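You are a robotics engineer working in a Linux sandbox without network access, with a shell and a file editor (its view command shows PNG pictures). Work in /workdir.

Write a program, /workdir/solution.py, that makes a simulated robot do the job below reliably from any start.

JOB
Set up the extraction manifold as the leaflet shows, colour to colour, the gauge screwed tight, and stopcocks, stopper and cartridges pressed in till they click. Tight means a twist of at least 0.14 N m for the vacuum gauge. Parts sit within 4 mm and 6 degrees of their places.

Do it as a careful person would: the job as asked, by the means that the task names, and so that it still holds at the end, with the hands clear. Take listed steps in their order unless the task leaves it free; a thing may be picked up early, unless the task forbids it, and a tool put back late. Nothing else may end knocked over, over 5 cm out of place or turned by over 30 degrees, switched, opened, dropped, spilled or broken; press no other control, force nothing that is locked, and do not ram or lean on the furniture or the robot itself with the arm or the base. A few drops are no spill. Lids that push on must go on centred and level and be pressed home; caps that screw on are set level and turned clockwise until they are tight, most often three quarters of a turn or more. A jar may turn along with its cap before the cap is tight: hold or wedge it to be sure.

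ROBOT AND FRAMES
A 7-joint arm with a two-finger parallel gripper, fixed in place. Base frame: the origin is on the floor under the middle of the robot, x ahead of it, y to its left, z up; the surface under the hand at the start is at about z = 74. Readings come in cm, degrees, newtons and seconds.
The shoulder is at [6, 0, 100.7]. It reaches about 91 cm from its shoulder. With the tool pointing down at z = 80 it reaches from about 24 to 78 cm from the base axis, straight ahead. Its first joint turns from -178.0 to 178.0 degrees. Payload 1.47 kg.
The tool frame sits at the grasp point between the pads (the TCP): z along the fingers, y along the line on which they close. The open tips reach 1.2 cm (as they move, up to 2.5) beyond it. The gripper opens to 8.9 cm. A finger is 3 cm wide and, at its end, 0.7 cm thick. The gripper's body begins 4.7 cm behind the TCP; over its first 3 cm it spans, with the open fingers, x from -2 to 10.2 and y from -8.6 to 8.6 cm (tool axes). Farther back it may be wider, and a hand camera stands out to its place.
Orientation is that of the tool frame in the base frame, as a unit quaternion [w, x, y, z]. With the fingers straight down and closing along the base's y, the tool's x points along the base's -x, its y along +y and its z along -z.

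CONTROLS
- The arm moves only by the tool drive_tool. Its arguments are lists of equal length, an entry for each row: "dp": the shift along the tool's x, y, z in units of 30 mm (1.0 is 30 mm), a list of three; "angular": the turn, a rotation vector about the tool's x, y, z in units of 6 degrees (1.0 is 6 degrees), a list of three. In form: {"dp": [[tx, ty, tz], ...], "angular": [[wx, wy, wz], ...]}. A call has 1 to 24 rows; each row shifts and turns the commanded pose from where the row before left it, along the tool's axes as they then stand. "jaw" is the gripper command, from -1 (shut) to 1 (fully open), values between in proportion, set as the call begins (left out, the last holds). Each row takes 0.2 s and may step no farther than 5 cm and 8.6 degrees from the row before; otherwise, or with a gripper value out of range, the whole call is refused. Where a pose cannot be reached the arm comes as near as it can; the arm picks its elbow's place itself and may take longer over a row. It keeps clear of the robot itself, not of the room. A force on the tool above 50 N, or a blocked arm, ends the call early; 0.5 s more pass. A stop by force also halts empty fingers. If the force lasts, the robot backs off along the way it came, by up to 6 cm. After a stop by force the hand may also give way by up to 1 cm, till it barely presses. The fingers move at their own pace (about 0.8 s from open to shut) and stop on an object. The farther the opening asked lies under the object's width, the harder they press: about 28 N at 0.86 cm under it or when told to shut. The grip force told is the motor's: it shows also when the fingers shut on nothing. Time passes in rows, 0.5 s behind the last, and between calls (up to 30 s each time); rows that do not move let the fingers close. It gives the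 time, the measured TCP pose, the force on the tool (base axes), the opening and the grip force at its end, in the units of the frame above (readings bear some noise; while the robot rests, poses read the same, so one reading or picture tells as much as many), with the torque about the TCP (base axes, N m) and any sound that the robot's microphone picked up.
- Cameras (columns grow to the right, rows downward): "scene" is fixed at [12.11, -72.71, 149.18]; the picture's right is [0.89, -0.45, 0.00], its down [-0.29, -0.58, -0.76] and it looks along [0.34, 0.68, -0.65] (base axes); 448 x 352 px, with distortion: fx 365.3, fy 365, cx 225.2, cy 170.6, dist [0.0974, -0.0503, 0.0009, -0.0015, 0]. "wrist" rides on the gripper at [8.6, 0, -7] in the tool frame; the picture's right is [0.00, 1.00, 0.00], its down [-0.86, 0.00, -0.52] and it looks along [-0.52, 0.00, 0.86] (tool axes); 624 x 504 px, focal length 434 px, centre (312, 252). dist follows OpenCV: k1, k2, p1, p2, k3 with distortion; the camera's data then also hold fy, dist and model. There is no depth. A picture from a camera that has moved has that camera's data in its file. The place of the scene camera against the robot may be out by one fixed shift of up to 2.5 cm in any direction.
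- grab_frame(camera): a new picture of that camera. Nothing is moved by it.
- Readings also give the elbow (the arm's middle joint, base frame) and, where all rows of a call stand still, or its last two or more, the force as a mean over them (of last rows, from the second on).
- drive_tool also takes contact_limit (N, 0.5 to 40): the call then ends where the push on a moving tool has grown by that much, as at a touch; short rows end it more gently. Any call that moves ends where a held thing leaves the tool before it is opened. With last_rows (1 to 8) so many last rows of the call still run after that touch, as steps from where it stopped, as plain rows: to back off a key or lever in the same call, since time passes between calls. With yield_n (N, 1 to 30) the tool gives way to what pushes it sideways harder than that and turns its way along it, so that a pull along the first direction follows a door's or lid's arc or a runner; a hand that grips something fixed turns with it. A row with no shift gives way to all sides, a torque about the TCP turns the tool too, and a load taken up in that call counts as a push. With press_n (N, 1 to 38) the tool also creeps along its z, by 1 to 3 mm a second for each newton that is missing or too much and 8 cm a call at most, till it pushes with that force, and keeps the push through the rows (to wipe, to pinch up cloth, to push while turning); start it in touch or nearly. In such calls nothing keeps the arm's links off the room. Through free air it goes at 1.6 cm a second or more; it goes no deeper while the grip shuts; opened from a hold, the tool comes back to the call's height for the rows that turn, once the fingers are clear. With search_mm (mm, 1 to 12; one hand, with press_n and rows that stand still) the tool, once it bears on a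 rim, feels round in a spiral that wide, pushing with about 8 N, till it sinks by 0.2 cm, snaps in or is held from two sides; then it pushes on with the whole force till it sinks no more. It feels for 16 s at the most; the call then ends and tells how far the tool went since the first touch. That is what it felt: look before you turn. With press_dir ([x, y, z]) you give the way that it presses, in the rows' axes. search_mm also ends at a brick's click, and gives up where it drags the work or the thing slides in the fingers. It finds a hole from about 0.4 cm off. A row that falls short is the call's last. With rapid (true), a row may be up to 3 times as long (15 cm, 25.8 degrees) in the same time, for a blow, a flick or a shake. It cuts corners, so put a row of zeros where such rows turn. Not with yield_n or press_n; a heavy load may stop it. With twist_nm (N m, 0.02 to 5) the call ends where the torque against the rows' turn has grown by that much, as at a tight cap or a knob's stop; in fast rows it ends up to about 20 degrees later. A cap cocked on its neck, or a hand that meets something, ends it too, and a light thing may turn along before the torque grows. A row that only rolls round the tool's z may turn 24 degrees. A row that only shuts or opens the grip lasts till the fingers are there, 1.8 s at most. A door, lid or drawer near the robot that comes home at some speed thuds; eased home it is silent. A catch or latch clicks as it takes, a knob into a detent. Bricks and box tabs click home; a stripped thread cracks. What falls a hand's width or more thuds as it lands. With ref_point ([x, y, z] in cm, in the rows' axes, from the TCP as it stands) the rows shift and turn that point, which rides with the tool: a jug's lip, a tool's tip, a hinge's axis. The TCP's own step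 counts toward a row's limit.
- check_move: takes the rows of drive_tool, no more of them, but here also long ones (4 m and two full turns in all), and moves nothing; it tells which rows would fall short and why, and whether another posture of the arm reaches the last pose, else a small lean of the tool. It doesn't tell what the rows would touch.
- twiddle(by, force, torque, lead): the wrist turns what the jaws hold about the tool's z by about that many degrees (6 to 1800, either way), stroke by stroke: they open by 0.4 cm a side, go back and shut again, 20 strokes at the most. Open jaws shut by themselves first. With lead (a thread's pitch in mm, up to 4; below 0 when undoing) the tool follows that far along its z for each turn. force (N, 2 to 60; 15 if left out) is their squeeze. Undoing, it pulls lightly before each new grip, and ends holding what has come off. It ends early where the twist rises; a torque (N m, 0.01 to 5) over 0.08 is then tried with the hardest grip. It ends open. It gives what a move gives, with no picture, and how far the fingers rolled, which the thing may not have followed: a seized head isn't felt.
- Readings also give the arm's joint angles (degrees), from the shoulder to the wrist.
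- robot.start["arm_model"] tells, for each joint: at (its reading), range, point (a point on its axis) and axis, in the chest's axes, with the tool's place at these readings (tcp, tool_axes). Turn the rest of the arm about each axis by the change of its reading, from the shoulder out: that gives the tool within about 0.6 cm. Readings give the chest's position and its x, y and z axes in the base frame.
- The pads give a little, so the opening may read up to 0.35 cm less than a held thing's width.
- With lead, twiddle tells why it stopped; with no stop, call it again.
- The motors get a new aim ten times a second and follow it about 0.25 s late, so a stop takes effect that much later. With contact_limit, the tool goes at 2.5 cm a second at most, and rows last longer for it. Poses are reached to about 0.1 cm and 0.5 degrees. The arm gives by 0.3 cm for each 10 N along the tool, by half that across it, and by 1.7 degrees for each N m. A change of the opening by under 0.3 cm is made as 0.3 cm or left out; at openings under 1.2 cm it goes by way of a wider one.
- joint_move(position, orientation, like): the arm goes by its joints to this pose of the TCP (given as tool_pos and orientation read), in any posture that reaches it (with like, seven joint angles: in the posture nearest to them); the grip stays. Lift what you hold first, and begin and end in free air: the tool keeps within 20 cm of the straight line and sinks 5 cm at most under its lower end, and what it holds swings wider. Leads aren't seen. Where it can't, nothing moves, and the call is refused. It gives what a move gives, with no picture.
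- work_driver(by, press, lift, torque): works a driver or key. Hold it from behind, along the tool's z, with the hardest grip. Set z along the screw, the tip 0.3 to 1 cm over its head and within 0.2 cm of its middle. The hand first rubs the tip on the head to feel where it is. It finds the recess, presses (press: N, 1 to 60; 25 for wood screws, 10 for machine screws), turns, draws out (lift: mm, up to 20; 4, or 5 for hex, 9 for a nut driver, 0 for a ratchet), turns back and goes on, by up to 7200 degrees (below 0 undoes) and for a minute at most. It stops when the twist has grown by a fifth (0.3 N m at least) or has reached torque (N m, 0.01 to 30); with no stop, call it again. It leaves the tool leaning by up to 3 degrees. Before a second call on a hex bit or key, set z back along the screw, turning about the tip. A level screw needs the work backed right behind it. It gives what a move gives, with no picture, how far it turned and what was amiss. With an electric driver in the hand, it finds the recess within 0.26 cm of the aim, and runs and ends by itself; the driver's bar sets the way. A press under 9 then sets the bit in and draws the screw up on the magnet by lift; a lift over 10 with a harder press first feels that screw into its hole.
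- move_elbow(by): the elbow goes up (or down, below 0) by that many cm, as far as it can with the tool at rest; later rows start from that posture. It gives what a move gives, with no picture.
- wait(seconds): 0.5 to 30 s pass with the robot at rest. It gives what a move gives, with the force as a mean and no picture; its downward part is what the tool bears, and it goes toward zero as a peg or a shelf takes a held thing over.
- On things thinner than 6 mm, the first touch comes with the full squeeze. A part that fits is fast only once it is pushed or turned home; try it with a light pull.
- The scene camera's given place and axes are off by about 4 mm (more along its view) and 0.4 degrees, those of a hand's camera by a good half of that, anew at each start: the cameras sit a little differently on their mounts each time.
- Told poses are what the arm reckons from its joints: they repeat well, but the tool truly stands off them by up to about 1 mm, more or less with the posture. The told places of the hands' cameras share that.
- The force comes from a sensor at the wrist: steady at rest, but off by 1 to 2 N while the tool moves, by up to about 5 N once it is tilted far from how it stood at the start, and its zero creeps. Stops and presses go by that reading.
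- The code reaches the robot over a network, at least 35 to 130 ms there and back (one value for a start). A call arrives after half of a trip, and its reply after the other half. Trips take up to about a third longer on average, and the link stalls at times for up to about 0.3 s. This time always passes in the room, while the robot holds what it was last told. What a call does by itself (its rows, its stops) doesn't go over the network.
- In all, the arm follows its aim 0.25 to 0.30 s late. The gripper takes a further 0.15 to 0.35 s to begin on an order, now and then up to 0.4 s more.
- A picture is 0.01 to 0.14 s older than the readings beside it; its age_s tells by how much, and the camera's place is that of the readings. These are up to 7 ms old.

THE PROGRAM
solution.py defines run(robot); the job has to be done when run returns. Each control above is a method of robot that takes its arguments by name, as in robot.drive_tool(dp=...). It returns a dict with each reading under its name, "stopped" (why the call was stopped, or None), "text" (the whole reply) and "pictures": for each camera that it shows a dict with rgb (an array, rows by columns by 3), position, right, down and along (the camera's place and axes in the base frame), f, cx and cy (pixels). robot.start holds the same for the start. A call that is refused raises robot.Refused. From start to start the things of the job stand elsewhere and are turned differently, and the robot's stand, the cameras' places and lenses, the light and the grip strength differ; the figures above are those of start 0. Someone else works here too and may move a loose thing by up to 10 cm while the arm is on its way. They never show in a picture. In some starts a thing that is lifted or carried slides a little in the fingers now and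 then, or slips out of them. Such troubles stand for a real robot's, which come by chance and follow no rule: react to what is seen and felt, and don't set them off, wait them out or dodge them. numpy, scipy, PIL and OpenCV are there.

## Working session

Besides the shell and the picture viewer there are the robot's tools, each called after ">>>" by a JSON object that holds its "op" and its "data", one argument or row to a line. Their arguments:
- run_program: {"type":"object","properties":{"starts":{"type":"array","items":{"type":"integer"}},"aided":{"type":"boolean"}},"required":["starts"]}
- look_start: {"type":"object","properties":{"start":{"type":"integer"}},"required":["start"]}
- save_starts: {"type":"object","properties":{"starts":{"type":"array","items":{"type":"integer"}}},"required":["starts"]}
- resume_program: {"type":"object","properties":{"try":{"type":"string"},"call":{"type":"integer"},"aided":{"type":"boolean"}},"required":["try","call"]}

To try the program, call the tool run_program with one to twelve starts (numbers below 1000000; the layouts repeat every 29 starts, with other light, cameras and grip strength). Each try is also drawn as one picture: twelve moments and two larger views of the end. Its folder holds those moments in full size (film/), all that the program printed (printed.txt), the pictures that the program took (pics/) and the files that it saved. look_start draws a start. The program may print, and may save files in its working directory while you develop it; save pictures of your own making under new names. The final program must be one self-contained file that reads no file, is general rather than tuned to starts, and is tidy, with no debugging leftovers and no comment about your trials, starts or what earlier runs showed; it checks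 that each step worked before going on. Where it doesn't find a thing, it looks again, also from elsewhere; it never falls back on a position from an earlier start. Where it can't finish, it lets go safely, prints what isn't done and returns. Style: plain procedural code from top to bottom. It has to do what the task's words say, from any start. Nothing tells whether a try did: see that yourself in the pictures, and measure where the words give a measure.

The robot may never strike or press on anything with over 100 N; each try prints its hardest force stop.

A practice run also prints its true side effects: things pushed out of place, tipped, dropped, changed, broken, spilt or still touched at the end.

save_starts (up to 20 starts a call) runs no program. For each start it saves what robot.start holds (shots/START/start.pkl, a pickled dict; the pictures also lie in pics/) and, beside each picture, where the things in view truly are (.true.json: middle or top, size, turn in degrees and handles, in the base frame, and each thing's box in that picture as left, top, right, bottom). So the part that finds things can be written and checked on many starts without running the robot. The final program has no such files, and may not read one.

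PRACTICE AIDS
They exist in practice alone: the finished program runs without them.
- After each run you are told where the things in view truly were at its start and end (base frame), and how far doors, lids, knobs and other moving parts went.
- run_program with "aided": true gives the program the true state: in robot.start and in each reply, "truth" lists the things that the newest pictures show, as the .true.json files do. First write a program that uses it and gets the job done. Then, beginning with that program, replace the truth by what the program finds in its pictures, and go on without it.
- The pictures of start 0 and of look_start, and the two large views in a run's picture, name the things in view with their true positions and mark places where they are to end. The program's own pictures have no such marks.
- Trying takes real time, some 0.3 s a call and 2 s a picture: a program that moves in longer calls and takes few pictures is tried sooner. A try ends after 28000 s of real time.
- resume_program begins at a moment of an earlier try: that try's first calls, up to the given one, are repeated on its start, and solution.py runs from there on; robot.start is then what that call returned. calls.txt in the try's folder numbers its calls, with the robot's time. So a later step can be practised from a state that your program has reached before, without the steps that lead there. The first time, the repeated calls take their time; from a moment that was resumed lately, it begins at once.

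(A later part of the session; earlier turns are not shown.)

```bash
cd /workdir; cat src/c_vision.py
```

```text
# ---------------------------------------------------------------- pictures

def told_camera(picture):
    return frame(np.array([picture["right"], picture["down"], picture["along"]]).T, picture["position"])


def fingertip(gap):
    """How far the fingers reach beyond the grasp point at this opening."""
    return np.interp(gap, [2.4, 4.0, 6.0, 7.5, 8.9], [2.5, 2.42, 2.15, 1.8, 1.2])


def make_view(picture):
    """A wrist picture with its white balanced, where it was taken, and what the hand hides in it."""
    rgb = picture["rgb"].astype(np.float32)
    lens = np.array([[picture["f"], 0, picture["cx"] - 0.5], [0, picture["f"], picture["cy"] - 0.5], [0, 0, 1]])
    if picture.get("dist") is not None:
        rgb = cv2.undistort(rgb, lens, np.array(picture["dist"], float))
    sample = rgb[::6, ::6].reshape(-1, 3)
    plain = sample[(np.ptp(sample, axis=1) < 0.3 * sample.max(1)) & (sample.min(1) > 40) & (sample.max(1) < 245)]
    if len(plain) > 100:
        rgb /= np.median(plain / plain.mean(1, keepdims=True), axis=0).astype(np.float32)
    tool, rotation = tool_pose(), told_camera(picture)[:3, :3]
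    lever = rotation @ STATE["mount"][:3, :3].T @ STATE["mount"][:3, 3]
    view = dict(rgb=rgb, lens=lens, tool=tool, told=frame(rotation, tool[:3, 3] + lever))
    gap = STATE["reading"]["finger_gap"]
    inner, tip = gap / 2 - 0.2, fingertip(gap)
    hulls = [apply(tool, corners((-1.8, 1.8, side * inner, side * (inner + thick), tip - 5.5, end)))
             for side in (-1, 1) for thick, end in ((1.2, tip + 0.3), (1.9, tip - 0.6), (4.0, tip - 3.0))]
    if STATE["held"]:
        hulls += [apply(tool @ STATE["grip"], corners(box)) for box in BOXES[kind_of(STATE["held"])]]
    view["hidden"] = np.zeros(rgb.shape[:2], np.uint8)
    for points in hulls:
        cv2.fillConvexPoly(view["hidden"], cv2.convexHull(project(view, points).astype(np.int32)), 1)
    return view


def camera_of(view):
    return view["told"] @ STATE["correction"]


def project(view, points):
    seen = apply(inverse(camera_of(view)), points) @ view["lens"].T
    return (seen[..., :2] / np.maximum(seen[..., 2:], 0.5)).astype(np.float32)


def at_height(view, pixel, z):
    """The point at this height that a pixel shows, or None."""
    camera = camera_of(view)
    ray = unit(camera[:3, :3] @ np.linalg.solve(view["lens"], [*pixel, 1.0]))
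    return camera[:3, 3] + ray * (z - camera[2, 3]) / ray[2] if ray[2] < -0.4 else None


def layers_of(view):
    """Maps of each colour, brightness, plain ground, dark and white spots; blank where the hand is."""
    if "layers" not in view:
        rgb = cv2.GaussianBlur(view["rgb"], (0, 0), 0.6)
        hue, saturation, _ = cv2.split(cv2.cvtColor(rgb, cv2.COLOR_RGB2HSV))
        vivid = np.clip((saturation - 0.22) / 0.12, 0, 1) * np.clip((np.ptp(rgb, axis=2) - 8) / 6, 0, 1)
        layers = {colour: vivid * np.clip((26 - np.abs(wrap(hue - angle))) / 8, 0, 1)
                  for colour, angle in HUES.items()}
        light = np.log(rgb.mean(2) + 4)
        scale = view["lens"][0, 0] / max(camera_of(view)[2, 3] - TABLE - 2, 12)
        small, large = (np.ones((int(size * scale) | 1,) * 2, np.uint8) for size in (2.4, 5.0))
        coarse = cv2.medianBlur(np.uint8(45 * light[::4, ::4]), int(2 * scale) | 1)
        usual = cv2.resize(coarse, light.shape[::-1]).astype(np.float32) / 45
        layers.update(light=light, plain=np.clip((0.4 - np.abs(light - usual)) / 0.15, 0, 1) * (1 - vivid),
                      dark=cv2.morphologyEx(light, cv2.MORPH_BLACKHAT, small) / 0.9,
                      white=cv2.morphologyEx(light, cv2.MORPH_TOPHAT, large) / 0.8 * (1 - vivid))
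        view["layers"] = {key: np.where(view["hidden"], np.nan, layer).astype(np.float32)
                          for key, layer in layers.items()}
    return view["layers"]


def read(view, layer, points):
    pixels = project(view, points)
    return cv2.remap(layers_of(view)[layer], pixels[..., 0], pixels[..., 1], cv2.INTER_LINEAR, borderValue=np.nan)


# ---------------------------------------------------------------- finding things

def blobs(view, layer, smallest, largest, z):
    """The middles of a layer's blobs that, at this height, have an area in this range."""
    camera, found = camera_of(view), []
    for threshold in (0.5, 0.85):
        _, _, stats, centres = cv2.connectedComponentsWithStats(np.uint8(layers_of(view)[layer] > threshold))
        for area, centre in zip(stats[1:, 4], centres[1:]):
            point = at_height(view, centre, z) if area > 5 else None
            if point is not None and all(np.linalg.norm(point - other) > 0.3 for other in found):
                depth = (point - camera[:3, 3]) @ camera[:3, 2]
                if smallest < area * (depth / view["lens"][0, 0]) ** 2 < largest:
                    found.append(point)
    return found


def match(views, tests, anchor, floor, guesses):
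    """How well the views show a template on this floor, 0 to 1, for each guess (x, y, heading) of its anchor."""
    least, total = np.ones(len(guesses)), np.zeros(len(guesses))
    for layer, points, *rest in tests:
        alive = least > 0.15
        if not alive.any():
            break
        spin, origin = np.exp(1j * np.radians(guesses[alive, 2:])), guesses[alive, :1] + 1j * guesses[alive, 1:2]

        def values(points):
            flat = origin + spin * (points[:, 0] - anchor[0] + 1j * (points[:, 1] - anchor[1]))
            world = np.stack([flat.real, flat.imag, np.broadcast_to(floor + points[:, 2], flat.shape)], -1)
            return np.hstack([read(view, layer, world) for view in views])

        passed = values(points)
        if layer == "light":
            passed = np.clip(1 + (passed - values(rest[0]) - np.log(rest[1])) / abs(0.5 * np.log(rest[1])), 0, 1)
        elif rest:
            passed = 1 - passed
        share = np.nansum(passed, 1) / np.maximum(np.isfinite(passed).sum(1), 0.9 * len(points))
        least[alive] = np.minimum(least[alive], share)
        total[alive] += share
    return 0.75 * least + 0.25 * total / len(tests)


def best_match(views, tests, anchor, point, leeway, headings):
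    """The template's best score and frame with its anchor near this point."""
    steps, floor = np.linspace(-1, 1, 5), point[2] - anchor[2]
    guesses = spots(point[0] + leeway * steps, point[1] + leeway * steps, headings)
    spread = np.array([leeway / 2, leeway / 2, headings[1] - headings[0]])
    for _ in range(3):
        scores = match(views, tests, anchor, floor, guesses)
        best = guesses[scores.argmax()]
        if scores.max() < 0.25:
            break
        near = (scores > scores.max() - 0.02) & (np.abs(guesses - best) <= 2 * spread).all(1)
        best = guesses[near].mean(0)
        guesses, spread = best + spots(steps, steps, steps) * spread, spread / 2
    return scores.max(), level((best[0], best[1], floor), best[2]) @ shift((-anchor[0], -anchor[1], 0))


def find(views, name, near=None, floor=TABLE, least=0.55):
    """The likeliest poses of a thing in the views, best first. What is known as another thing is left out."""
    others, found = opaque(name, *riders_of(name), *bases_of(name)), []
    for (layer, smallest, largest, anchor, leeway), tests, own in templates(name):
        points = np.vstack([test[1] for test in tests])
        step = np.clip(25 / np.linalg.norm((points - anchor)[:, :2], axis=1).max(), 2, 10)
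        for view in views:
            for point in blobs(view, layer, smallest, largest, floor + anchor[2]):
                if near is not None and np.linalg.norm((point - near)[:2]) > MOVED + np.hypot(*anchor[:2]):
                    continue
                eye = camera_of(view)[:3, 3]
                if not in_sight(others, eye, [point + 1.3 * unit(point - eye) * (name == "gauge")]).all():
                    continue
                score, pose = best_match([view], tests, anchor, point, leeway, np.arange(0, 360, step))
                if score < least:
                    continue
                scores, point = [score], apply(pose, anchor)
                for other in views:
                    if (other is not view and np.isfinite(read(other, "light", apply(pose, points)[None])).all()
                            and in_sight(others, camera_of(other)[:3, 3], [point]).all()):
                        scores.append(best_match([other], tests, anchor, point, 0.3,
                                                 heading(pose[:3, 0]) + step * np.arange(-1, 2))[0])
                if np.mean(scores) > least:
                    found.append(((sum(scores) + 0.5) / (len(scores) + 1) + 0.2 * score, pose @ own))
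    STATE["found"] = found  #DBG
    poses = []
    for _, pose in sorted(found, key=lambda one: -one[0]):
        if all(apart(pose, better) > 1.5 for better in poses):
            poses.append(pose)
    return poses[:3]


def find_leaflet(views):
    """The leaflet stands behind the tank; its lower edge is a long white line on the table."""
    along = np.linspace(-20, 20, 15)
    tests = [("light", spots(along, 0.5, 0.9), spots(along, -1.2, 0), 1.3),
             ("light", spots([-20, -19, 19, 20], 0.6, 1.0), spots([-22.5, -23.5, 22.5, 23.5], 0, 0), 1.3)]
    tank = THINGS["tank"]
    tries = [best_match(views, tests, (0, 0, 0), apply(tank, (x, y, 0)), 2.0,
                        heading(tank[:3, 0]) + np.arange(-24, 25, 3))
             for x in range(-15, 16, 5) for y in range(10, 41, 5)]
    score, pose = max(tries, key=lambda one: one[0])
    return [pose] if score > 0.55 else []


# ---------------------------------------------------------------- measuring things

def outline(form, sizes, eye):
    """Points on a form's edges as seen from the eye, the way the edge runs there, and the way out."""
    spokes = circle(0, 0, 1, 24)
    around = np.cross(Z, spokes)
    if form == "ring":
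        shown = slice(None, None, 1 if sizes[0] > 0.6 else 2) if unit(eye)[2] > 0.25 else slice(0)
        return sizes[0] * spokes[shown], around[shown], spokes[shown]
    if form == "plate":
        length, width = sizes
        long = spots(np.arange(1 - length, length - 0.9, 0.5), [-width, width], 0)
        short = spots([-length, length], np.arange(1 - width, width - 0.9, 0.5), 0)
        outward = np.r_[np.sign(long * Y), np.sign(short * X)]
        return np.r_[long, short], np.cross(Z, outward), outward
    low, high, radius = sizes
    graze = radius / max(np.hypot(*eye[:2]), radius)
    facing = spokes @ way(heading(eye)) - graze
    sides = np.array([way(heading(eye) + side * np.degrees(np.arccos(graze))) for side in (-1, 1)])
    heights = np.linspace(low + 0.08, high - 0.08, max(3, int((high - low) / 0.25)))
    pieces = [(radius * sides + Z * z, np.array([Z, Z]), sides) for z in heights]
    for z, up in ((low, -1), (high, 1)) * (form != "sides"):
        shown = facing < -0.2 if form == "rod" and (eye[2] - z) * up > 0 else facing > 0.2
        shown &= (radius > 0.3) | (np.arange(24) % 3 == 0)
        pieces.append((radius * spokes[shown] + Z * z, around[shown], up * Z + spokes[shown] * (form == "rod")))
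    return [np.concatenate(column) for column in zip(*pieces)]


def behind_body(points, eye, low, radius):
    """Which points a part's own round body hides from the eye, all in the part's frame."""
    rays = points[:, None] + unit(eye - points)[:, None] * np.arange(0.1, 3, 0.15)[:, None]
    return ((np.hypot(rays[..., 0], rays[..., 1]) < radius - 0.04) & (rays[..., 2] > low) & (rays[..., 2] < 0)).any(1)


def trace(view, name, shape, pose, reach):
    """Look across each edge: its points, their normals in the picture, how far off and how sharp it is."""
    eye, pieces = camera_of(view)[:3, 3], []
    for form, place, sizes, weights in shape:
        here = pose @ place
        points, runs, outward = outline(form, sizes, apply(inverse(here), eye))
        pieces.append([apply(here, points + 0.05 * step) for step in (0, runs, outward)]
                      + [np.tile(weights, (len(points), 1)), np.full(len(points), 5.0 if form == "plate" else 1.0)])
    points, ahead, outside, weights, stretch = [np.concatenate(column) for column in zip(*pieces)]
    if len(points) == 0:
        return points, np.zeros((0, 2)), np.zeros(0), np.zeros(0)
    pixels = project(view, points)
    runs = unit(project(view, ahead) - pixels)
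    normals = runs[:, ::-1] * [1, -1]
    normals *= np.sign(np.sum(normals * (project(view, outside) - pixels), 1, keepdims=True))
    steps = np.arange(-reach - 3, reach + 3.1, 0.5)
    across = pixels[:, None] + steps[:, None] * normals[:, None]
    profile = 0
    for along in np.linspace(-1, 1, 5):
        grid = (across + (along * stretch[:, None] * runs)[:, None]).astype(np.float32)
        profile += cv2.remap(view["rgb"], grid[..., 0], grid[..., 1], cv2.INTER_LINEAR,
                             borderMode=cv2.BORDER_REPLICATE) / 5
    fall = -2 * gaussian_filter1d(np.einsum("nsc,nc->ns", profile, weights), 1.6, order=1)
    rows = np.arange(len(points))
    peak = 5 + (fall / (1 + (steps / (1.5 * reach)) ** 2))[:, 5:-5].argmax(1)
    before, top, after = fall[rows, peak - 1], fall[rows, peak], fall[rows, peak + 1]
    offset = steps[peak] + np.clip(0.25 * (before - after) / np.minimum(before - 2 * top + after, -1e-6), -1, 1)
    sharp = np.clip((top * np.sqrt(stretch) - 1.2) / 3, 0, 1) * (np.abs(steps[peak]) <= reach)
    grid = across[:, [len(steps) // 2 - 4, len(steps) // 2 + 4]].astype(np.float32)
    shown = ~cv2.remap(view["hidden"] * np.uint8(name != STATE["held"]), grid[..., 0], grid[..., 1],
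                       cv2.INTER_NEAREST, borderValue=1).any(1)
    if name != STATE["held"]:
        shown &= in_sight(opaque(name, *["brass"] * (name == "tank")), eye, points)
    if kind_of(name) in PARTS:
        radius, body, _ = PARTS[kind_of(name)]
        shown &= ~behind_body(apply(inverse(pose), points), apply(inverse(pose), eye), -body, radius)
    return points[shown], normals[shown], offset[shown], sharp[shown]


def fit(views, name, prior, axes, spread, reaches=(8, 5, 3, 2, 2), calibrate=False):
    """Move a thing till its edges lie on those in the views; gives its pose and the share that then fits.

    spread tells how far off the prior may be: along the three axes, then in turns about them.
    To calibrate, the camera's correction is fitted as well.
    """
    spread = np.r_[spread[:3], np.radians(spread[3:]), [0.4] * 3, np.radians([0.4] * 3)]
    shape = edges(name)
    count, change, pose, share = 12 if calibrate else 6, np.zeros(12), prior, 0.0
    for reach in reaches:
        slopes, offsets, sharps = [], [], []
        for view in views:
            points, normals, offset, sharp = trace(view, name, shape, pose, reach)
            camera = camera_of(view)
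            seen = apply(inverse(camera), points)
            pull = np.c_[normals, -np.sum(normals * seen[:, :2], 1) / seen[:, 2]] * view["lens"][0, 0] / seen[:, 2:]
            world = pull @ camera[:3, :3].T
            slopes.append(np.c_[world @ axes, np.cross(points - pose[:3, 3], world) @ axes,
                                -pull, -np.cross(seen, pull)][:, :count])
            offsets.append(offset)
            sharps.append(sharp)
        slope, offset, sharp = np.vstack(slopes), np.concatenate(offsets), np.concatenate(sharps)
        if len(offset) < 10:
            return prior, 0.0
        stiffness, step = np.diag(spread[:count] ** -2.0), np.zeros(count)
        for tolerance in np.geomspace(reach, max(0.6, reach / 4), 6):
            weight = sharp / (1 + ((offset - slope @ step) / tolerance) ** 2) ** 2
            step = np.linalg.solve(slope.T * weight @ slope + stiffness,
                                   slope.T * weight @ offset - stiffness @ change[:count])
        share = np.mean(sharp * (np.abs(offset - slope @ step) < 1.0))
        change[:count] += step
        pose = frame(cv2.Rodrigues(axes @ change[3:6])[0] @ prior[:3, :3], prior[:3, 3] + axes @ change[:3])
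        if calibrate:
            STATE["correction"] = frame(cv2.Rodrigues(change[9:])[0], change[6:9])
    return pose, share


def handle_side(views, name, pose):
    """A stopcock's pose, spun about its axis so that knob and handle are where the views show them."""
    def backing(guess):
        traces = [trace(view, name, edges(name)[-2:], guess, 3) for view in views]
        return sum(np.sum(sharp * (np.abs(offset) < 2.5) - 0.4) for _, _, offset, sharp in traces)

    return max((pose @ turn(Z, spin) for spin in range(0, 360, 12)), key=backing)


def refit(views, name, pose):
    """Fit a thing from this pose and from others round it, in the ways that it is free to move."""
    kind, held = kind_of(name), name == STATE["held"]
    axes, spread, priors = np.eye(3), (0.5, 0.5, 0.08, 0.3, 0.3, 15 if kind in PARTS else 3), [pose]
    if held and kind in PARTS:
        aside = unit(np.cross(views[0]["tool"][:3, 1], pose[:3, 2]))
        axes, spread = np.array([aside, np.cross(pose[:3, 2], aside), pose[:3, 2]]).T, (0.06, 0.05, 0.4, 1, 1.5, 15)
        priors += [pose @ shift(Z * slid) for slid in (-0.3, 0.3, -0.6)]
    elif held:
        axes, spread = views[0]["tool"][:3, :3], (0.5, 0.2, 0.5, 2, 8, 2)
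        priors += [shift(-Z * slid) @ pose for slid in (0.4, 0.8)]
    elif kind in PARTS and lying(pose):
        axes, spread = turn(Z, heading(pose[:3, 2]))[:3, :3], (0.5, 0.5, 0.08, 15, 1.5, 10)
        priors += [pose @ shift(Z * along) for along in (-0.4, 0.4)]
        priors += [turned(pose, (0, 0, -PARTS[kind][1] / 2), angle) for angle in (-14, 14)]
    elif kind == "tank":
        priors += [turned(pose, GAUGE_PORT, side * angle) for angle in range(2, 32, 2) for side in (-1, 1)]
    fitted, share = pose, 0.0
    for prior in priors:
        fitted, share = max((fitted, share), fit(views, name, prior, axes, spread), key=lambda one: one[1])
        if share > 0.75:
            break
    if kind == "stopcock" and not held and name not in DONE:
        fitted, share = fit(views, name, handle_side(views, name, fitted), axes, spread, (4, 3, 2, 2))
    note(f"measure {name} {share:.2f} d{((fitted - pose)[:3, 3] @ axes).round(2)} r{(pose[:3, :3] @ turn_between(pose, fitted) @ axes).round(1)} at {fitted[:3, 3].round(2)}")  #DBG
    return fitted, share


def measure(views, name, guesses=(), least=0.45):
    """Make a thing's pose exact from its edges; tells whether enough of them were found."""
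    fitted, share = max((refit(views, name, pose) for pose in guesses or [THINGS[name]]), key=lambda one: one[1])
    if share > least:
        move_to(name, fitted)
        if name == STATE["held"]:
            STATE["grip"] = inverse(views[0]["tool"]) @ fitted
    return share > least


# ---------------------------------------------------------------- clearance

def boxes_of(names):
    """The things' boxes as arrays of rotations, middles and half sizes."""
    boxes = [(THINGS[name], np.reshape(box, (3, 2))) for name in names for box in BOXES[kind_of(name)]]
    return (np.reshape([pose[:3, :3] for pose, _ in boxes], (-1, 3, 3)),
            np.reshape([apply(pose, box.mean(1)) for pose, box in boxes], (-1, 1, 3)),
            np.reshape([np.ptp(box, axis=1) / 2 for _, box in boxes], (-1, 1, 3)))


def distances(boxes, points):
    """Each point's distance from the nearest box, below zero inside it."""
    rotations, middles, halves = boxes
    beyond = np.abs((points - middles) @ rotations) - halves
    return (np.linalg.norm(np.maximum(beyond, 0), axis=2) + np.minimum(beyond.max(2), 0)).min(0, initial=99)


def in_sight(boxes, eye, points):
    """Which points no box hides from the eye."""
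    rotations, middles, halves = boxes
    start, rays = (eye - middles) @ rotations, (np.asarray(points) - eye) @ rotations + 1e-9
    faces = np.array([(-halves - start) / rays, (halves - start) / rays])
    entry, leave = faces.min(0).max(2), faces.max(0).min(2)
    return ~((entry < leave) & (entry < 0.997) & (leave > 0)).any(0)


def hand_points(gap):
    """Points all over the hand in the tool frame, each with the room that it needs."""
    tip, half = fingertip(gap), gap / 2
    fingers = np.vstack([spots(np.linspace(-1.6, 1.6, 5), [half, half + 0.7], tip - np.array([0, 0.8, 1.8, 3])),
                         spots([-0.8, 0, 0.8], half + 1.3, tip - np.array([0.9, 1.8, 3]))])
    knuckle = 5.0 + 0.36 * gap
    body = np.vstack([spots([-1.4, 1.4], [half + 0.4, half + 2.0], tip - 4.2),
                      spots([-1.4, 1.4], (half + 2.0 + knuckle) / 2, tip - 5.8),
                      spots([-1.6, 1.6], knuckle, [-5.2, -7.5]),
                      spots([-2.0, 0.6, 3.2], [1.2, 3.0, 4.8], [-5.2, -7.6, -10, -12.5, -15]),
                      spots(-5.1, 1.2, [-8.8, -11.6]), spots([5.5, 8.2, 10.5], 1.0, [-6.9, -9.5])])
    points = np.r_[fingers, body]
    room = np.r_[np.full(len(fingers), 0.15), np.full(len(body), 1.0)]
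    return np.r_[points, points * (1, -1, 1)], np.r_[room, room]


def arm_points(joints):
    """Balls that cover the wrist and the forearm: their middles and radii."""
    tool, points, axes = forward(joints)
    forearm = unit(points[3] - points[5])
    balls = [(apply(tool, (0, 0, z)), 5.0) for z in (-17, -21, -25, -28)]
    balls += [(points[5] + forearm * back + axes[5] * side, 5.2) for back in (0, 6, 12) for side in (-4.5, 0, 4.5)]
    balls += [(points[5] + forearm * back, 7.5) for back in (18, 24, 30)]
    return [np.array(column) for column in zip(*balls)]


def load_points(name):
    """Points all over a thing's boxes, in its own frame."""
    return np.vstack([spots(*[np.linspace(low, high, 2 + int((high - low) / 2.5))
                              for low, high in np.reshape(box, (3, 2))]) for box in BOXES[kind_of(name)]])


def surroundings(*leave_out):
    return boxes_of([name for name in THINGS if name not in leave_out and name != STATE["held"]])


def opaque(*leave_out):
    return surroundings("tank", "table's end", *leave_out)


def room_for(boxes, points, needs=0.0, low=False):
    """The room left round these points. For work low down, the table counts only where they meet it."""
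    over_table = np.min(points[:, 2] - TABLE + 0.2 - needs)
    return min(np.min(distances(boxes, points) - needs), over_table * (20 if low else 1))


def clearance(boxes, pose, gap, load=None, joints=None, low=False):
    """The room left round hand, arm and load with the tool at this pose; -9 if it cannot go there."""
    points, needs = hand_points(gap)
    room = room_for(boxes, apply(pose, points), needs, low)
    if load is not None:
        room = min(room, room_for(boxes, apply(pose, load)))
    if joints is None and room > -1:
        joints = posture(pose)
    return -9.0 if joints is None else min(room, room_for(boxes, *arm_points(joints)))
```

```bash
cd /workdir; cat src/d_motion.py src/e_looking.py
```

```text
# ---------------------------------------------------------------- moving

OPEN = 3.0    # with this much room all round, the arm may swing by its joints
WIDE = 8.88   # the jaws' full opening
STILL = [[0.0, 0.0, 0.0]]


def note(text):  #DBG
    STATE.setdefault("log", []).append(f"{STATE.get('calls', 0)} t{STATE['reading']['t']:.0f} {text}")  #DBG
    if "robot" in STATE: open("log.txt", "a").write(STATE["log"][-1] + "\n")  #DBG
  #DBG
  #DBG
def order(control, **arguments):
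    """Give the robot an order, listen for a click, and notice if the load has slipped out."""
    reply = STATE["reading"] = getattr(STATE["robot"], control)(**arguments)
    STATE["calls"] = STATE.get("calls", 0) + 1  #DBG
    if reply.get("stopped") or reply.get("heard"): note(f"{control}: {str(reply.get('stopped'))[:60]} heard {reply.get('heard')} F{reply['ft_force']} at {reply['tool_pos']}")  #DBG
    STATE["clicked"] |= "snap" in str(reply.get("heard"))
    name = STATE["held"]
    if name:
        THINGS[name] = tool_pose() @ STATE["grip"]
        if reply["finger_gap"] < 0.4 * STATE["width"]:
            STATE["held"] = None
            THINGS[name] = level((*middle(name)[:2], TABLE + 1), 0)
            raise RuntimeError(f"the {name} slipped out of the fingers")
    return reply


def set_jaws(gap):
    if abs(gap - STATE["reading"]["finger_gap"]) > 0.25:
        order("drive_tool", dp=STILL, angular=STILL, jaw=float(np.clip(2 * gap / WIDE - 1, -1, 1)))


def follow(poses, **options):
    """Drive the tool through these poses, one for each row; tells whether it got to the end."""
    for first in range(0, len(poses), 24):
        chain = [tool_pose()] + poses[first:first + 24]
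        steps = [inverse(a) @ b for a, b in zip(chain, chain[1:])]
        if order("drive_tool", dp=[(step[:3, 3] / 3).tolist() for step in steps],
                 angular=[(turn_between(np.eye(4), step) / 6).tolist() for step in steps], **options)["stopped"]:
            return False
    return True


def line(start, end, step):
    spin = turn_between(start, end)
    count = int(max(apart(start, end) / step, np.linalg.norm(spin) / 5)) + 1
    return [shift((end - start)[:3, 3] * share) @ start @ turn(spin, share)
            for share in np.arange(1, count + 1) / count]


def glide(goal, step=1.5, **options):
    return follow(line(tool_pose(), goal, step), **options)


def settle(goal, point=(0, 0, 2)):
    """Go to a pose nearby and correct it till this point of the tool is truly there."""
    for _ in range(3):
        if not glide(goal, 0.5, contact_limit=6):
            return False
        if np.linalg.norm(apply(tool_pose(), point) - apply(goal, point)) < 0.05:
            break
    return True


def room_at(boxes, pose, joints=None):
    """The room left round the hand as it is now, and round what it holds."""
    load = apply(STATE["grip"], load_points(STATE["held"])) if STATE["held"] else None
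    return clearance(boxes, pose, STATE["reading"]["finger_gap"], load, joints)


def way_out(boxes, pose):
    """The nearest pose in the open to which a straight line leads from here, or the roomiest such."""
    first = room_at(boxes, pose)
    inward, back = -way(bearing(pose[:3, 3])[0]), -pose[:3, 2]
    ends = [(min(first, OPEN), 0, pose)]
    for cost, direction in enumerate([Z, Z + back, back, Z + inward, Z + 3 * inward] * int(first < OPEN)):
        for length in range(1, 25):
            end = shift(unit(direction) * length) @ pose
            room = room_at(boxes, end)
            if room < min(first, 0.3) - 0.3 or room == -9 and length > 2:
                break
            ends.append((min(room, OPEN), -length - 2 * cost, end))
            if room >= OPEN:
                break
    return max(ends, key=lambda end: end[:2])[2]


def raised(pose, height):
    """The pose higher up, and as much nearer the robot as the arm needs; or None."""
    inward = -way(bearing(pose[:3, 3])[0])
    options = (shift(Z * height + inward * nearer) @ pose for nearer in (0, 3, 6, 10, 15, 20, -5))
    return next((option for option in options if posture(option) is not None), None)


def swing(start, end):
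    """The postures on the way from one to the other, a few degrees apart."""
    return np.linspace(start, end, 2 + int(np.degrees(np.abs(end - start).max()) / 3))[1:]


def plan_swings(boxes, goal):
    """Postures that lead clear of everything from the present one to the goal, or None."""
    here, start, end = tool_pose(), joint_angles(), posture(goal)
    needed = min(OPEN - 1, room_at(boxes, here, start) - 0.3, room_at(boxes, goal, end) - 0.3)
    hubs = [shift(ARM["points"][0] * (1, 1, 0) + way(angle) * 45 + Z * 112) @ hand(angle)
            for angle in (bearing(here[:3, 3])[0], bearing(goal[:3, 3])[0])]
    routes = [[]]
    for extra in (2, 6, 12, 20):
        top = max(here[2, 3], goal[2, 3]) + extra
        over = [raised(pose, top - pose[2, 3]) for pose in (here, goal)]
        routes += [over[:1], over[1:], over]
    for route in routes + [[over[0], *hubs, over[1]], hubs]:
        stops = [None if pose is None else posture(pose) for pose in route] + [end]
        if all(stop is not None for stop in stops) and all(
                room_at(boxes, forward(joints)[0], joints) > needed
                for a, b in zip([start] + stops, stops) for joints in swing(a, b)):
            return list(zip(route + [goal], stops))
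    return None


def travel(goal):
    """Go out into the open, swing over, and come in to the goal along a straight line."""
    boxes = surroundings()
    if room_at(boxes, goal) < -0.5:
        raise RuntimeError("there is no room for the hand")
    near = apart(tool_pose(), goal) < 16 and np.linalg.norm(turn_between(tool_pose(), goal)) < 20
    needed = min(1.0, room_at(boxes, tool_pose(), joint_angles()) - 0.2, room_at(boxes, goal) - 0.2)
    if not (near and all(room_at(boxes, pose) > needed for pose in line(tool_pose(), goal, 1.5))):
        out = way_out(boxes, tool_pose())
        if apart(out, tool_pose()) > 0.5 and not glide(out, contact_limit=12):
            raise RuntimeError("the hand met something on its way out")
        swings = plan_swings(boxes, way_out(boxes, goal))
        if swings is None:
            raise RuntimeError("there is no clear way for the arm")
        for pose, joints in swings:
            try:
                arrived = not order("joint_move", position=pose[:3, 3].tolist(), orientation=quaternion(pose),
                                    like=np.degrees(joints).tolist())["stopped"]
            except STATE["robot"].Refused as error:
                note(f"refused {str(error)[:150]}")  #DBG
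                path = [forward(step)[0] for step in swing(joint_angles(), joints)[:-1]] + [pose]
                arrived = follow([part for a, b in zip([tool_pose()] + path, path) for part in line(a, b, 3)])
            if not arrived:
                raise RuntimeError("the arm was stopped on its way")
    guard = {"contact_limit": 8} if room_at(boxes, goal) < OPEN else {}
    if apart(tool_pose(), goal) > 0.3 and not glide(goal, **guard):
        raise RuntimeError("the hand met something on its way in")


# ---------------------------------------------------------------- looking

SURVEYED = ["lid", "rack", "tank", "leaflet", "cartridge stand", "tube stand", "stopcock stand",
            *[f"{colour} {kind}" for kind in ("cartridge", "stopcock") for colour in HUES],
            "gauge", "gauge stand", "stopper"]


def look():
    order("wait", seconds=0.5)
    picture = STATE["robot"].grab_frame(camera="wrist")["pictures"]["wrist"]
    STATE["calls"] += 1  #DBG
    pickle.dump(dict(picture={k: v for k, v in picture.items() if k != "rgb"}, things=THINGS, on=ON, done=DONE, reading={k: v for k, v in STATE["reading"].items() if k not in ("pictures", "truth", "text")}, state={k: v for k, v in STATE.items() if k not in ("robot", "reading", "log", "found")}), open(f"v{STATE['calls']:04d}.pkl", "wb"))  #DBG
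    return make_view(picture)


def viewpoint(point, distance, orientation, above):
    """The tool pose that shows a point this many degrees above the middle of the picture."""
    camera = orientation @ STATE["mount"]
    sight = camera[:3, :3] @ [0, -np.sin(np.radians(above)), np.cos(np.radians(above))]
    return shift(point - distance * sight - camera[:3, 3]) @ orientation


def look_at(name, point, distance, tilts=(0, 15, -15, 30), turns=(0, 45, -45, 90, -90)):
    """A view of a point of this thing from above, as near to the first choices as there is room for."""
    boxes, blinds = surroundings(), surroundings(name, *riders_of(name), *bases_of(name))
    if STATE["held"]:
        poses = [viewpoint(point, distance + more, turn(Z, spin) @ frame(tool_pose()[:3, :3]), 24)
                 for more in (0, 5, 10, 15) for spin in (0, 30, -30, 60, -60, 90, -90, 135, -135, 180)]
    else:
        poses = [viewpoint(point, distance + more, hand(bearing(point)[0] + spin, 25 + tilt), 6)
                 for more in (0, 4, 8, 14) for tilt in tilts for spin in turns]
    for margin in (1.0, -9.0):
        for pose in poses:
            sight = np.linspace(point + 2 * Z, (pose @ STATE["mount"])[:3, 3], 30)
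            if distances(blinds, sight).min() > margin and room_at(boxes, pose) > 1.5 and (
                    STATE["held"] or clearance(boxes, pose, WIDE) > 1.5):
                travel(pose)
                if not STATE["held"]:
                    set_jaws(WIDE)
                return look()
    raise RuntimeError(f"there is no place from which to see the {name}")


def overview(angle, outer):
    """A view from high up over the table's outer or inner half at this bearing."""
    orientation = hand(angle, 45 if outer else 20)
    eye = ARM["points"][0] * (1, 1, 0) + way(angle) * (55 if outer else 47) + Z * (TABLE + 41)
    travel(shift(eye - apply(orientation, STATE["mount"][:3, 3])) @ orientation)
    if not STATE["held"]:
        set_jaws(WIDE)
    return look()


def survey(offset):
    """Views of the whole table; the tank, which stands in its middle, tells how far it goes each way."""
    views = [overview(angle + offset, outer) for outer, angle in
             ((0, 46), (0, 23), (0, 0), (1, 0), (1, 23), (1, 46))]
    tanks = [THINGS["tank"]] if "tank" in THINGS else find(views, "tank")
    facing = heading(tanks[0][:3, 1]) if tanks else 23.0
    left = [angle + offset for angle in (69, 92) if angle + offset < min(facing + 72, 97)]
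    right = [angle + offset for angle in (-23, -46, -69) if angle + offset > facing - 66]
    stations = ([(1, angle) for angle in left] + [(0, angle) for angle in left[::-1] + right]
                + [(1, angle) for angle in right[::-1] if angle > facing - 52])
    return views + [overview(angle, outer) for outer, angle in stations]


def sightings(views, name, anywhere=False, least=0.55):
    """Where the views may show a thing. One that is part of a stack is found by the stack's plainest member."""
    if name == "leaflet":
        return find_leaflet(views) if "tank" in THINGS else []
    if name not in THINGS:
        return find(views, name)
    root = ([name] + bases_of(name))[-1]
    mark = next((one for one in ("lid", "rack", "gauge") if root == "tank" and one in DONE), root)
    old, poses = THINGS[mark], []
    floor = TABLE if mark == root else old[2, 3] - PARTS["gauge"][2] * (mark == "gauge")
    for pose in find(views, mark, None if anywhere else middle(mark), floor, least):
        if mark in ("gauge", "gauge stand") and not lying(pose):
            pose = level(pose[:3, 3], heading(old[:3, 0]))
        elif mark in HOLES and pose[:3, 0] @ old[:3, 0] < 0:
            pose = pose @ turn(Z, 180)
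        poses.append(pose @ inverse(old) @ THINGS[name])
    return poses


def notice(views, known):
    """Someone may have moved things: note those that the views show plainly in new places."""
    for name in SURVEYED:
        if name in THINGS and name not in (known, "leaflet", "tank", STATE["held"], *ON):
            moved = [pose for pose in sightings(views, name, least=0.8)[:1] if apart(pose, THINGS[name]) > 1.5]
            if moved and measure(views, name, moved, 0.65):
                print(f"The {name} has been moved.")


def inspect(name):
    """Take a close look at a thing and measure it; tells whether it was there."""
    kind = kind_of(name)
    if kind in ("tank", "brass"):
        point, distance = ((3, 0, 11), 29) if kind == "tank" else (GAUGE_PORT, 20)
        views = [look_at(name, apply(THINGS[name], point), distance)]
    elif kind in PARTS and kind != "gauge" and name in ON:
        views = [look_at(name, THINGS[name][:3, 3] - 2 * Z, 20, (30, -25, 15, 40))]
    else:
        views = [look_at(name, middle(name), 22 if kind in PARTS else 28)]
    notice(views, name)
    return name in ON and measure(views, name) or measure(views, name, sightings(views, name) + [THINGS[name]])


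def locate(name):
    """Make a thing's pose exact. Where it has gone, look farther and farther afield."""
    if inspect(name):
        return
    if name in ON and kind_of(name) in PARTS:
        locate(ON[name])
        if inspect(name):
            return
        del ON[name]
        DONE.discard(name)
        THINGS[name] = level((*middle(name)[:2], TABLE + 1), 0)
    root = ([name] + bases_of(name))[-1]
    for offset in (None, 11, -5):
        note(f"searching {name} {offset}")  #DBG
        views = [look_at(name, middle(name), 38)] if offset is None else survey(offset)
        for pose in sightings(views, name, anywhere=offset is not None):
            move_to(root, pose @ inverse(THINGS[name]) @ THINGS[root])
            if inspect(name):
                return
    raise RuntimeError(f"the {name} is not to be found")


def take_stock():
    """Find everything on the table, and the free places between the things."""
    for offset in (0, 11, -5):
        views = survey(offset)
        for name in [name for name in SURVEYED if name not in THINGS]:
            for pose in sightings(views, name)[:1]:
                THINGS[name] = pose
                if name == "tank":
                    THINGS["brass"], ON["brass"] = pose, "tank"
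        missing = [name for name in SURVEYED if name not in (*THINGS, "leaflet", "gauge stand", "cartridge stand")]
        if not missing:
            break
    else:
        raise RuntimeError("not found: " + ", ".join(missing))
    if "gauge stand" in THINGS:
        THINGS["gauge stand"] = level(THINGS["gauge stand"][:3, 3], heading(THINGS["stopcock stand"][:3, 0]))
    points = np.vstack([apply(THINGS[name], corners(BOXES[kind_of(name)][0])) for name in THINGS])
    THINGS["table's end"] = THINGS["tank"] @ shift(X * (apply(inverse(THINGS["tank"]), points)[:, 0].max() + 12))
    hull = cv2.convexHull(np.float32(points[:, :2]))
    grid = spots(np.arange(-30, 80, 3.0), np.arange(-70, 80, 3.0), TABLE)
    STATE["spots"] = np.array([spot for spot in grid if 34 < bearing(spot)[1] < 66
                               and cv2.pointPolygonTest(hull, spot[:2].tolist(), True) > 4])


def calibrate():
    """Work out how the camera truly sits on the hand, from several views of one row of holes."""
    name = "stopcock stand"
    for _ in range(3):
        STATE["correction"] = np.eye(4)
        locate(name)
        views = [look_at(name, middle(name), 22, (tilt, tilt / 2, 0), (spin, 0.7 * spin, 0.4 * spin))
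                 for spin, tilt in ((0, -25), (70, -15), (110, 15), (0, 25), (-70, -15), (-110, 15))]
        pose, share = fit(views, name, level(THINGS[name][:3, 3] * (1, 1, 0) + Z * TABLE, heading(THINGS[name][:3, 0])),
                          np.eye(3), (1, 1, 0.1, 0.3, 0.3, 3), (16, 12, 8, 5, 3, 2, 2), calibrate=True)
        note(f"calibrate {share:.2f} {pose[:3, 3].round(2)} {STATE['correction'][:3, 3].round(2)}")  #DBG
        if share > 0.75:
            move_to(name, pose)
            return
    raise RuntimeError("the camera could not be calibrated")


def read_tubes():
    """Tell from the coloured bands which tube stands in which hole."""
    stand, places = "tube stand", HOLES["tube stand"][0]
    for tilts in ((30, 40, 20), (-25, -15), (20, 10)):
        locate(stand)
        point = THINGS[stand][:3, 3] + 8 * Z
        across = wrap(2 * (heading(THINGS[stand][:3, 1]) - bearing(point)[0])) / 2
        view = look_at(stand, point, 26, tilts, (across, across / 2, 0))
        bands = apply(THINGS[stand], spots(places, 0, (7.8, 8.4, 9.0)))
        bands += 0.8 * unit((camera_of(view)[:3, 3] - bands) * (1, 1, 0))
        shown = {colour: np.nan_to_num(read(view, colour, bands.reshape(5, 3, 3))).mean(1) for colour in HUES}
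        colours = max(itertools.permutations(HUES), key=lambda row: sum(shown[row[i]][i] for i in range(5)))
        note(f"tubes {colours} {[round(float(shown[c][i]), 2) for i, c in enumerate(colours)]}")  #DBG
        if all(shown[colour][i] > 0.5 for i, colour in enumerate(colours)):
            for colour, x in zip(colours, places):
                THINGS[f"{colour} tube"], ON[f"{colour} tube"] = THINGS[stand] @ shift((x, 0, 10.5)), stand
            return
    raise RuntimeError("the tubes' colours could not be read")
```

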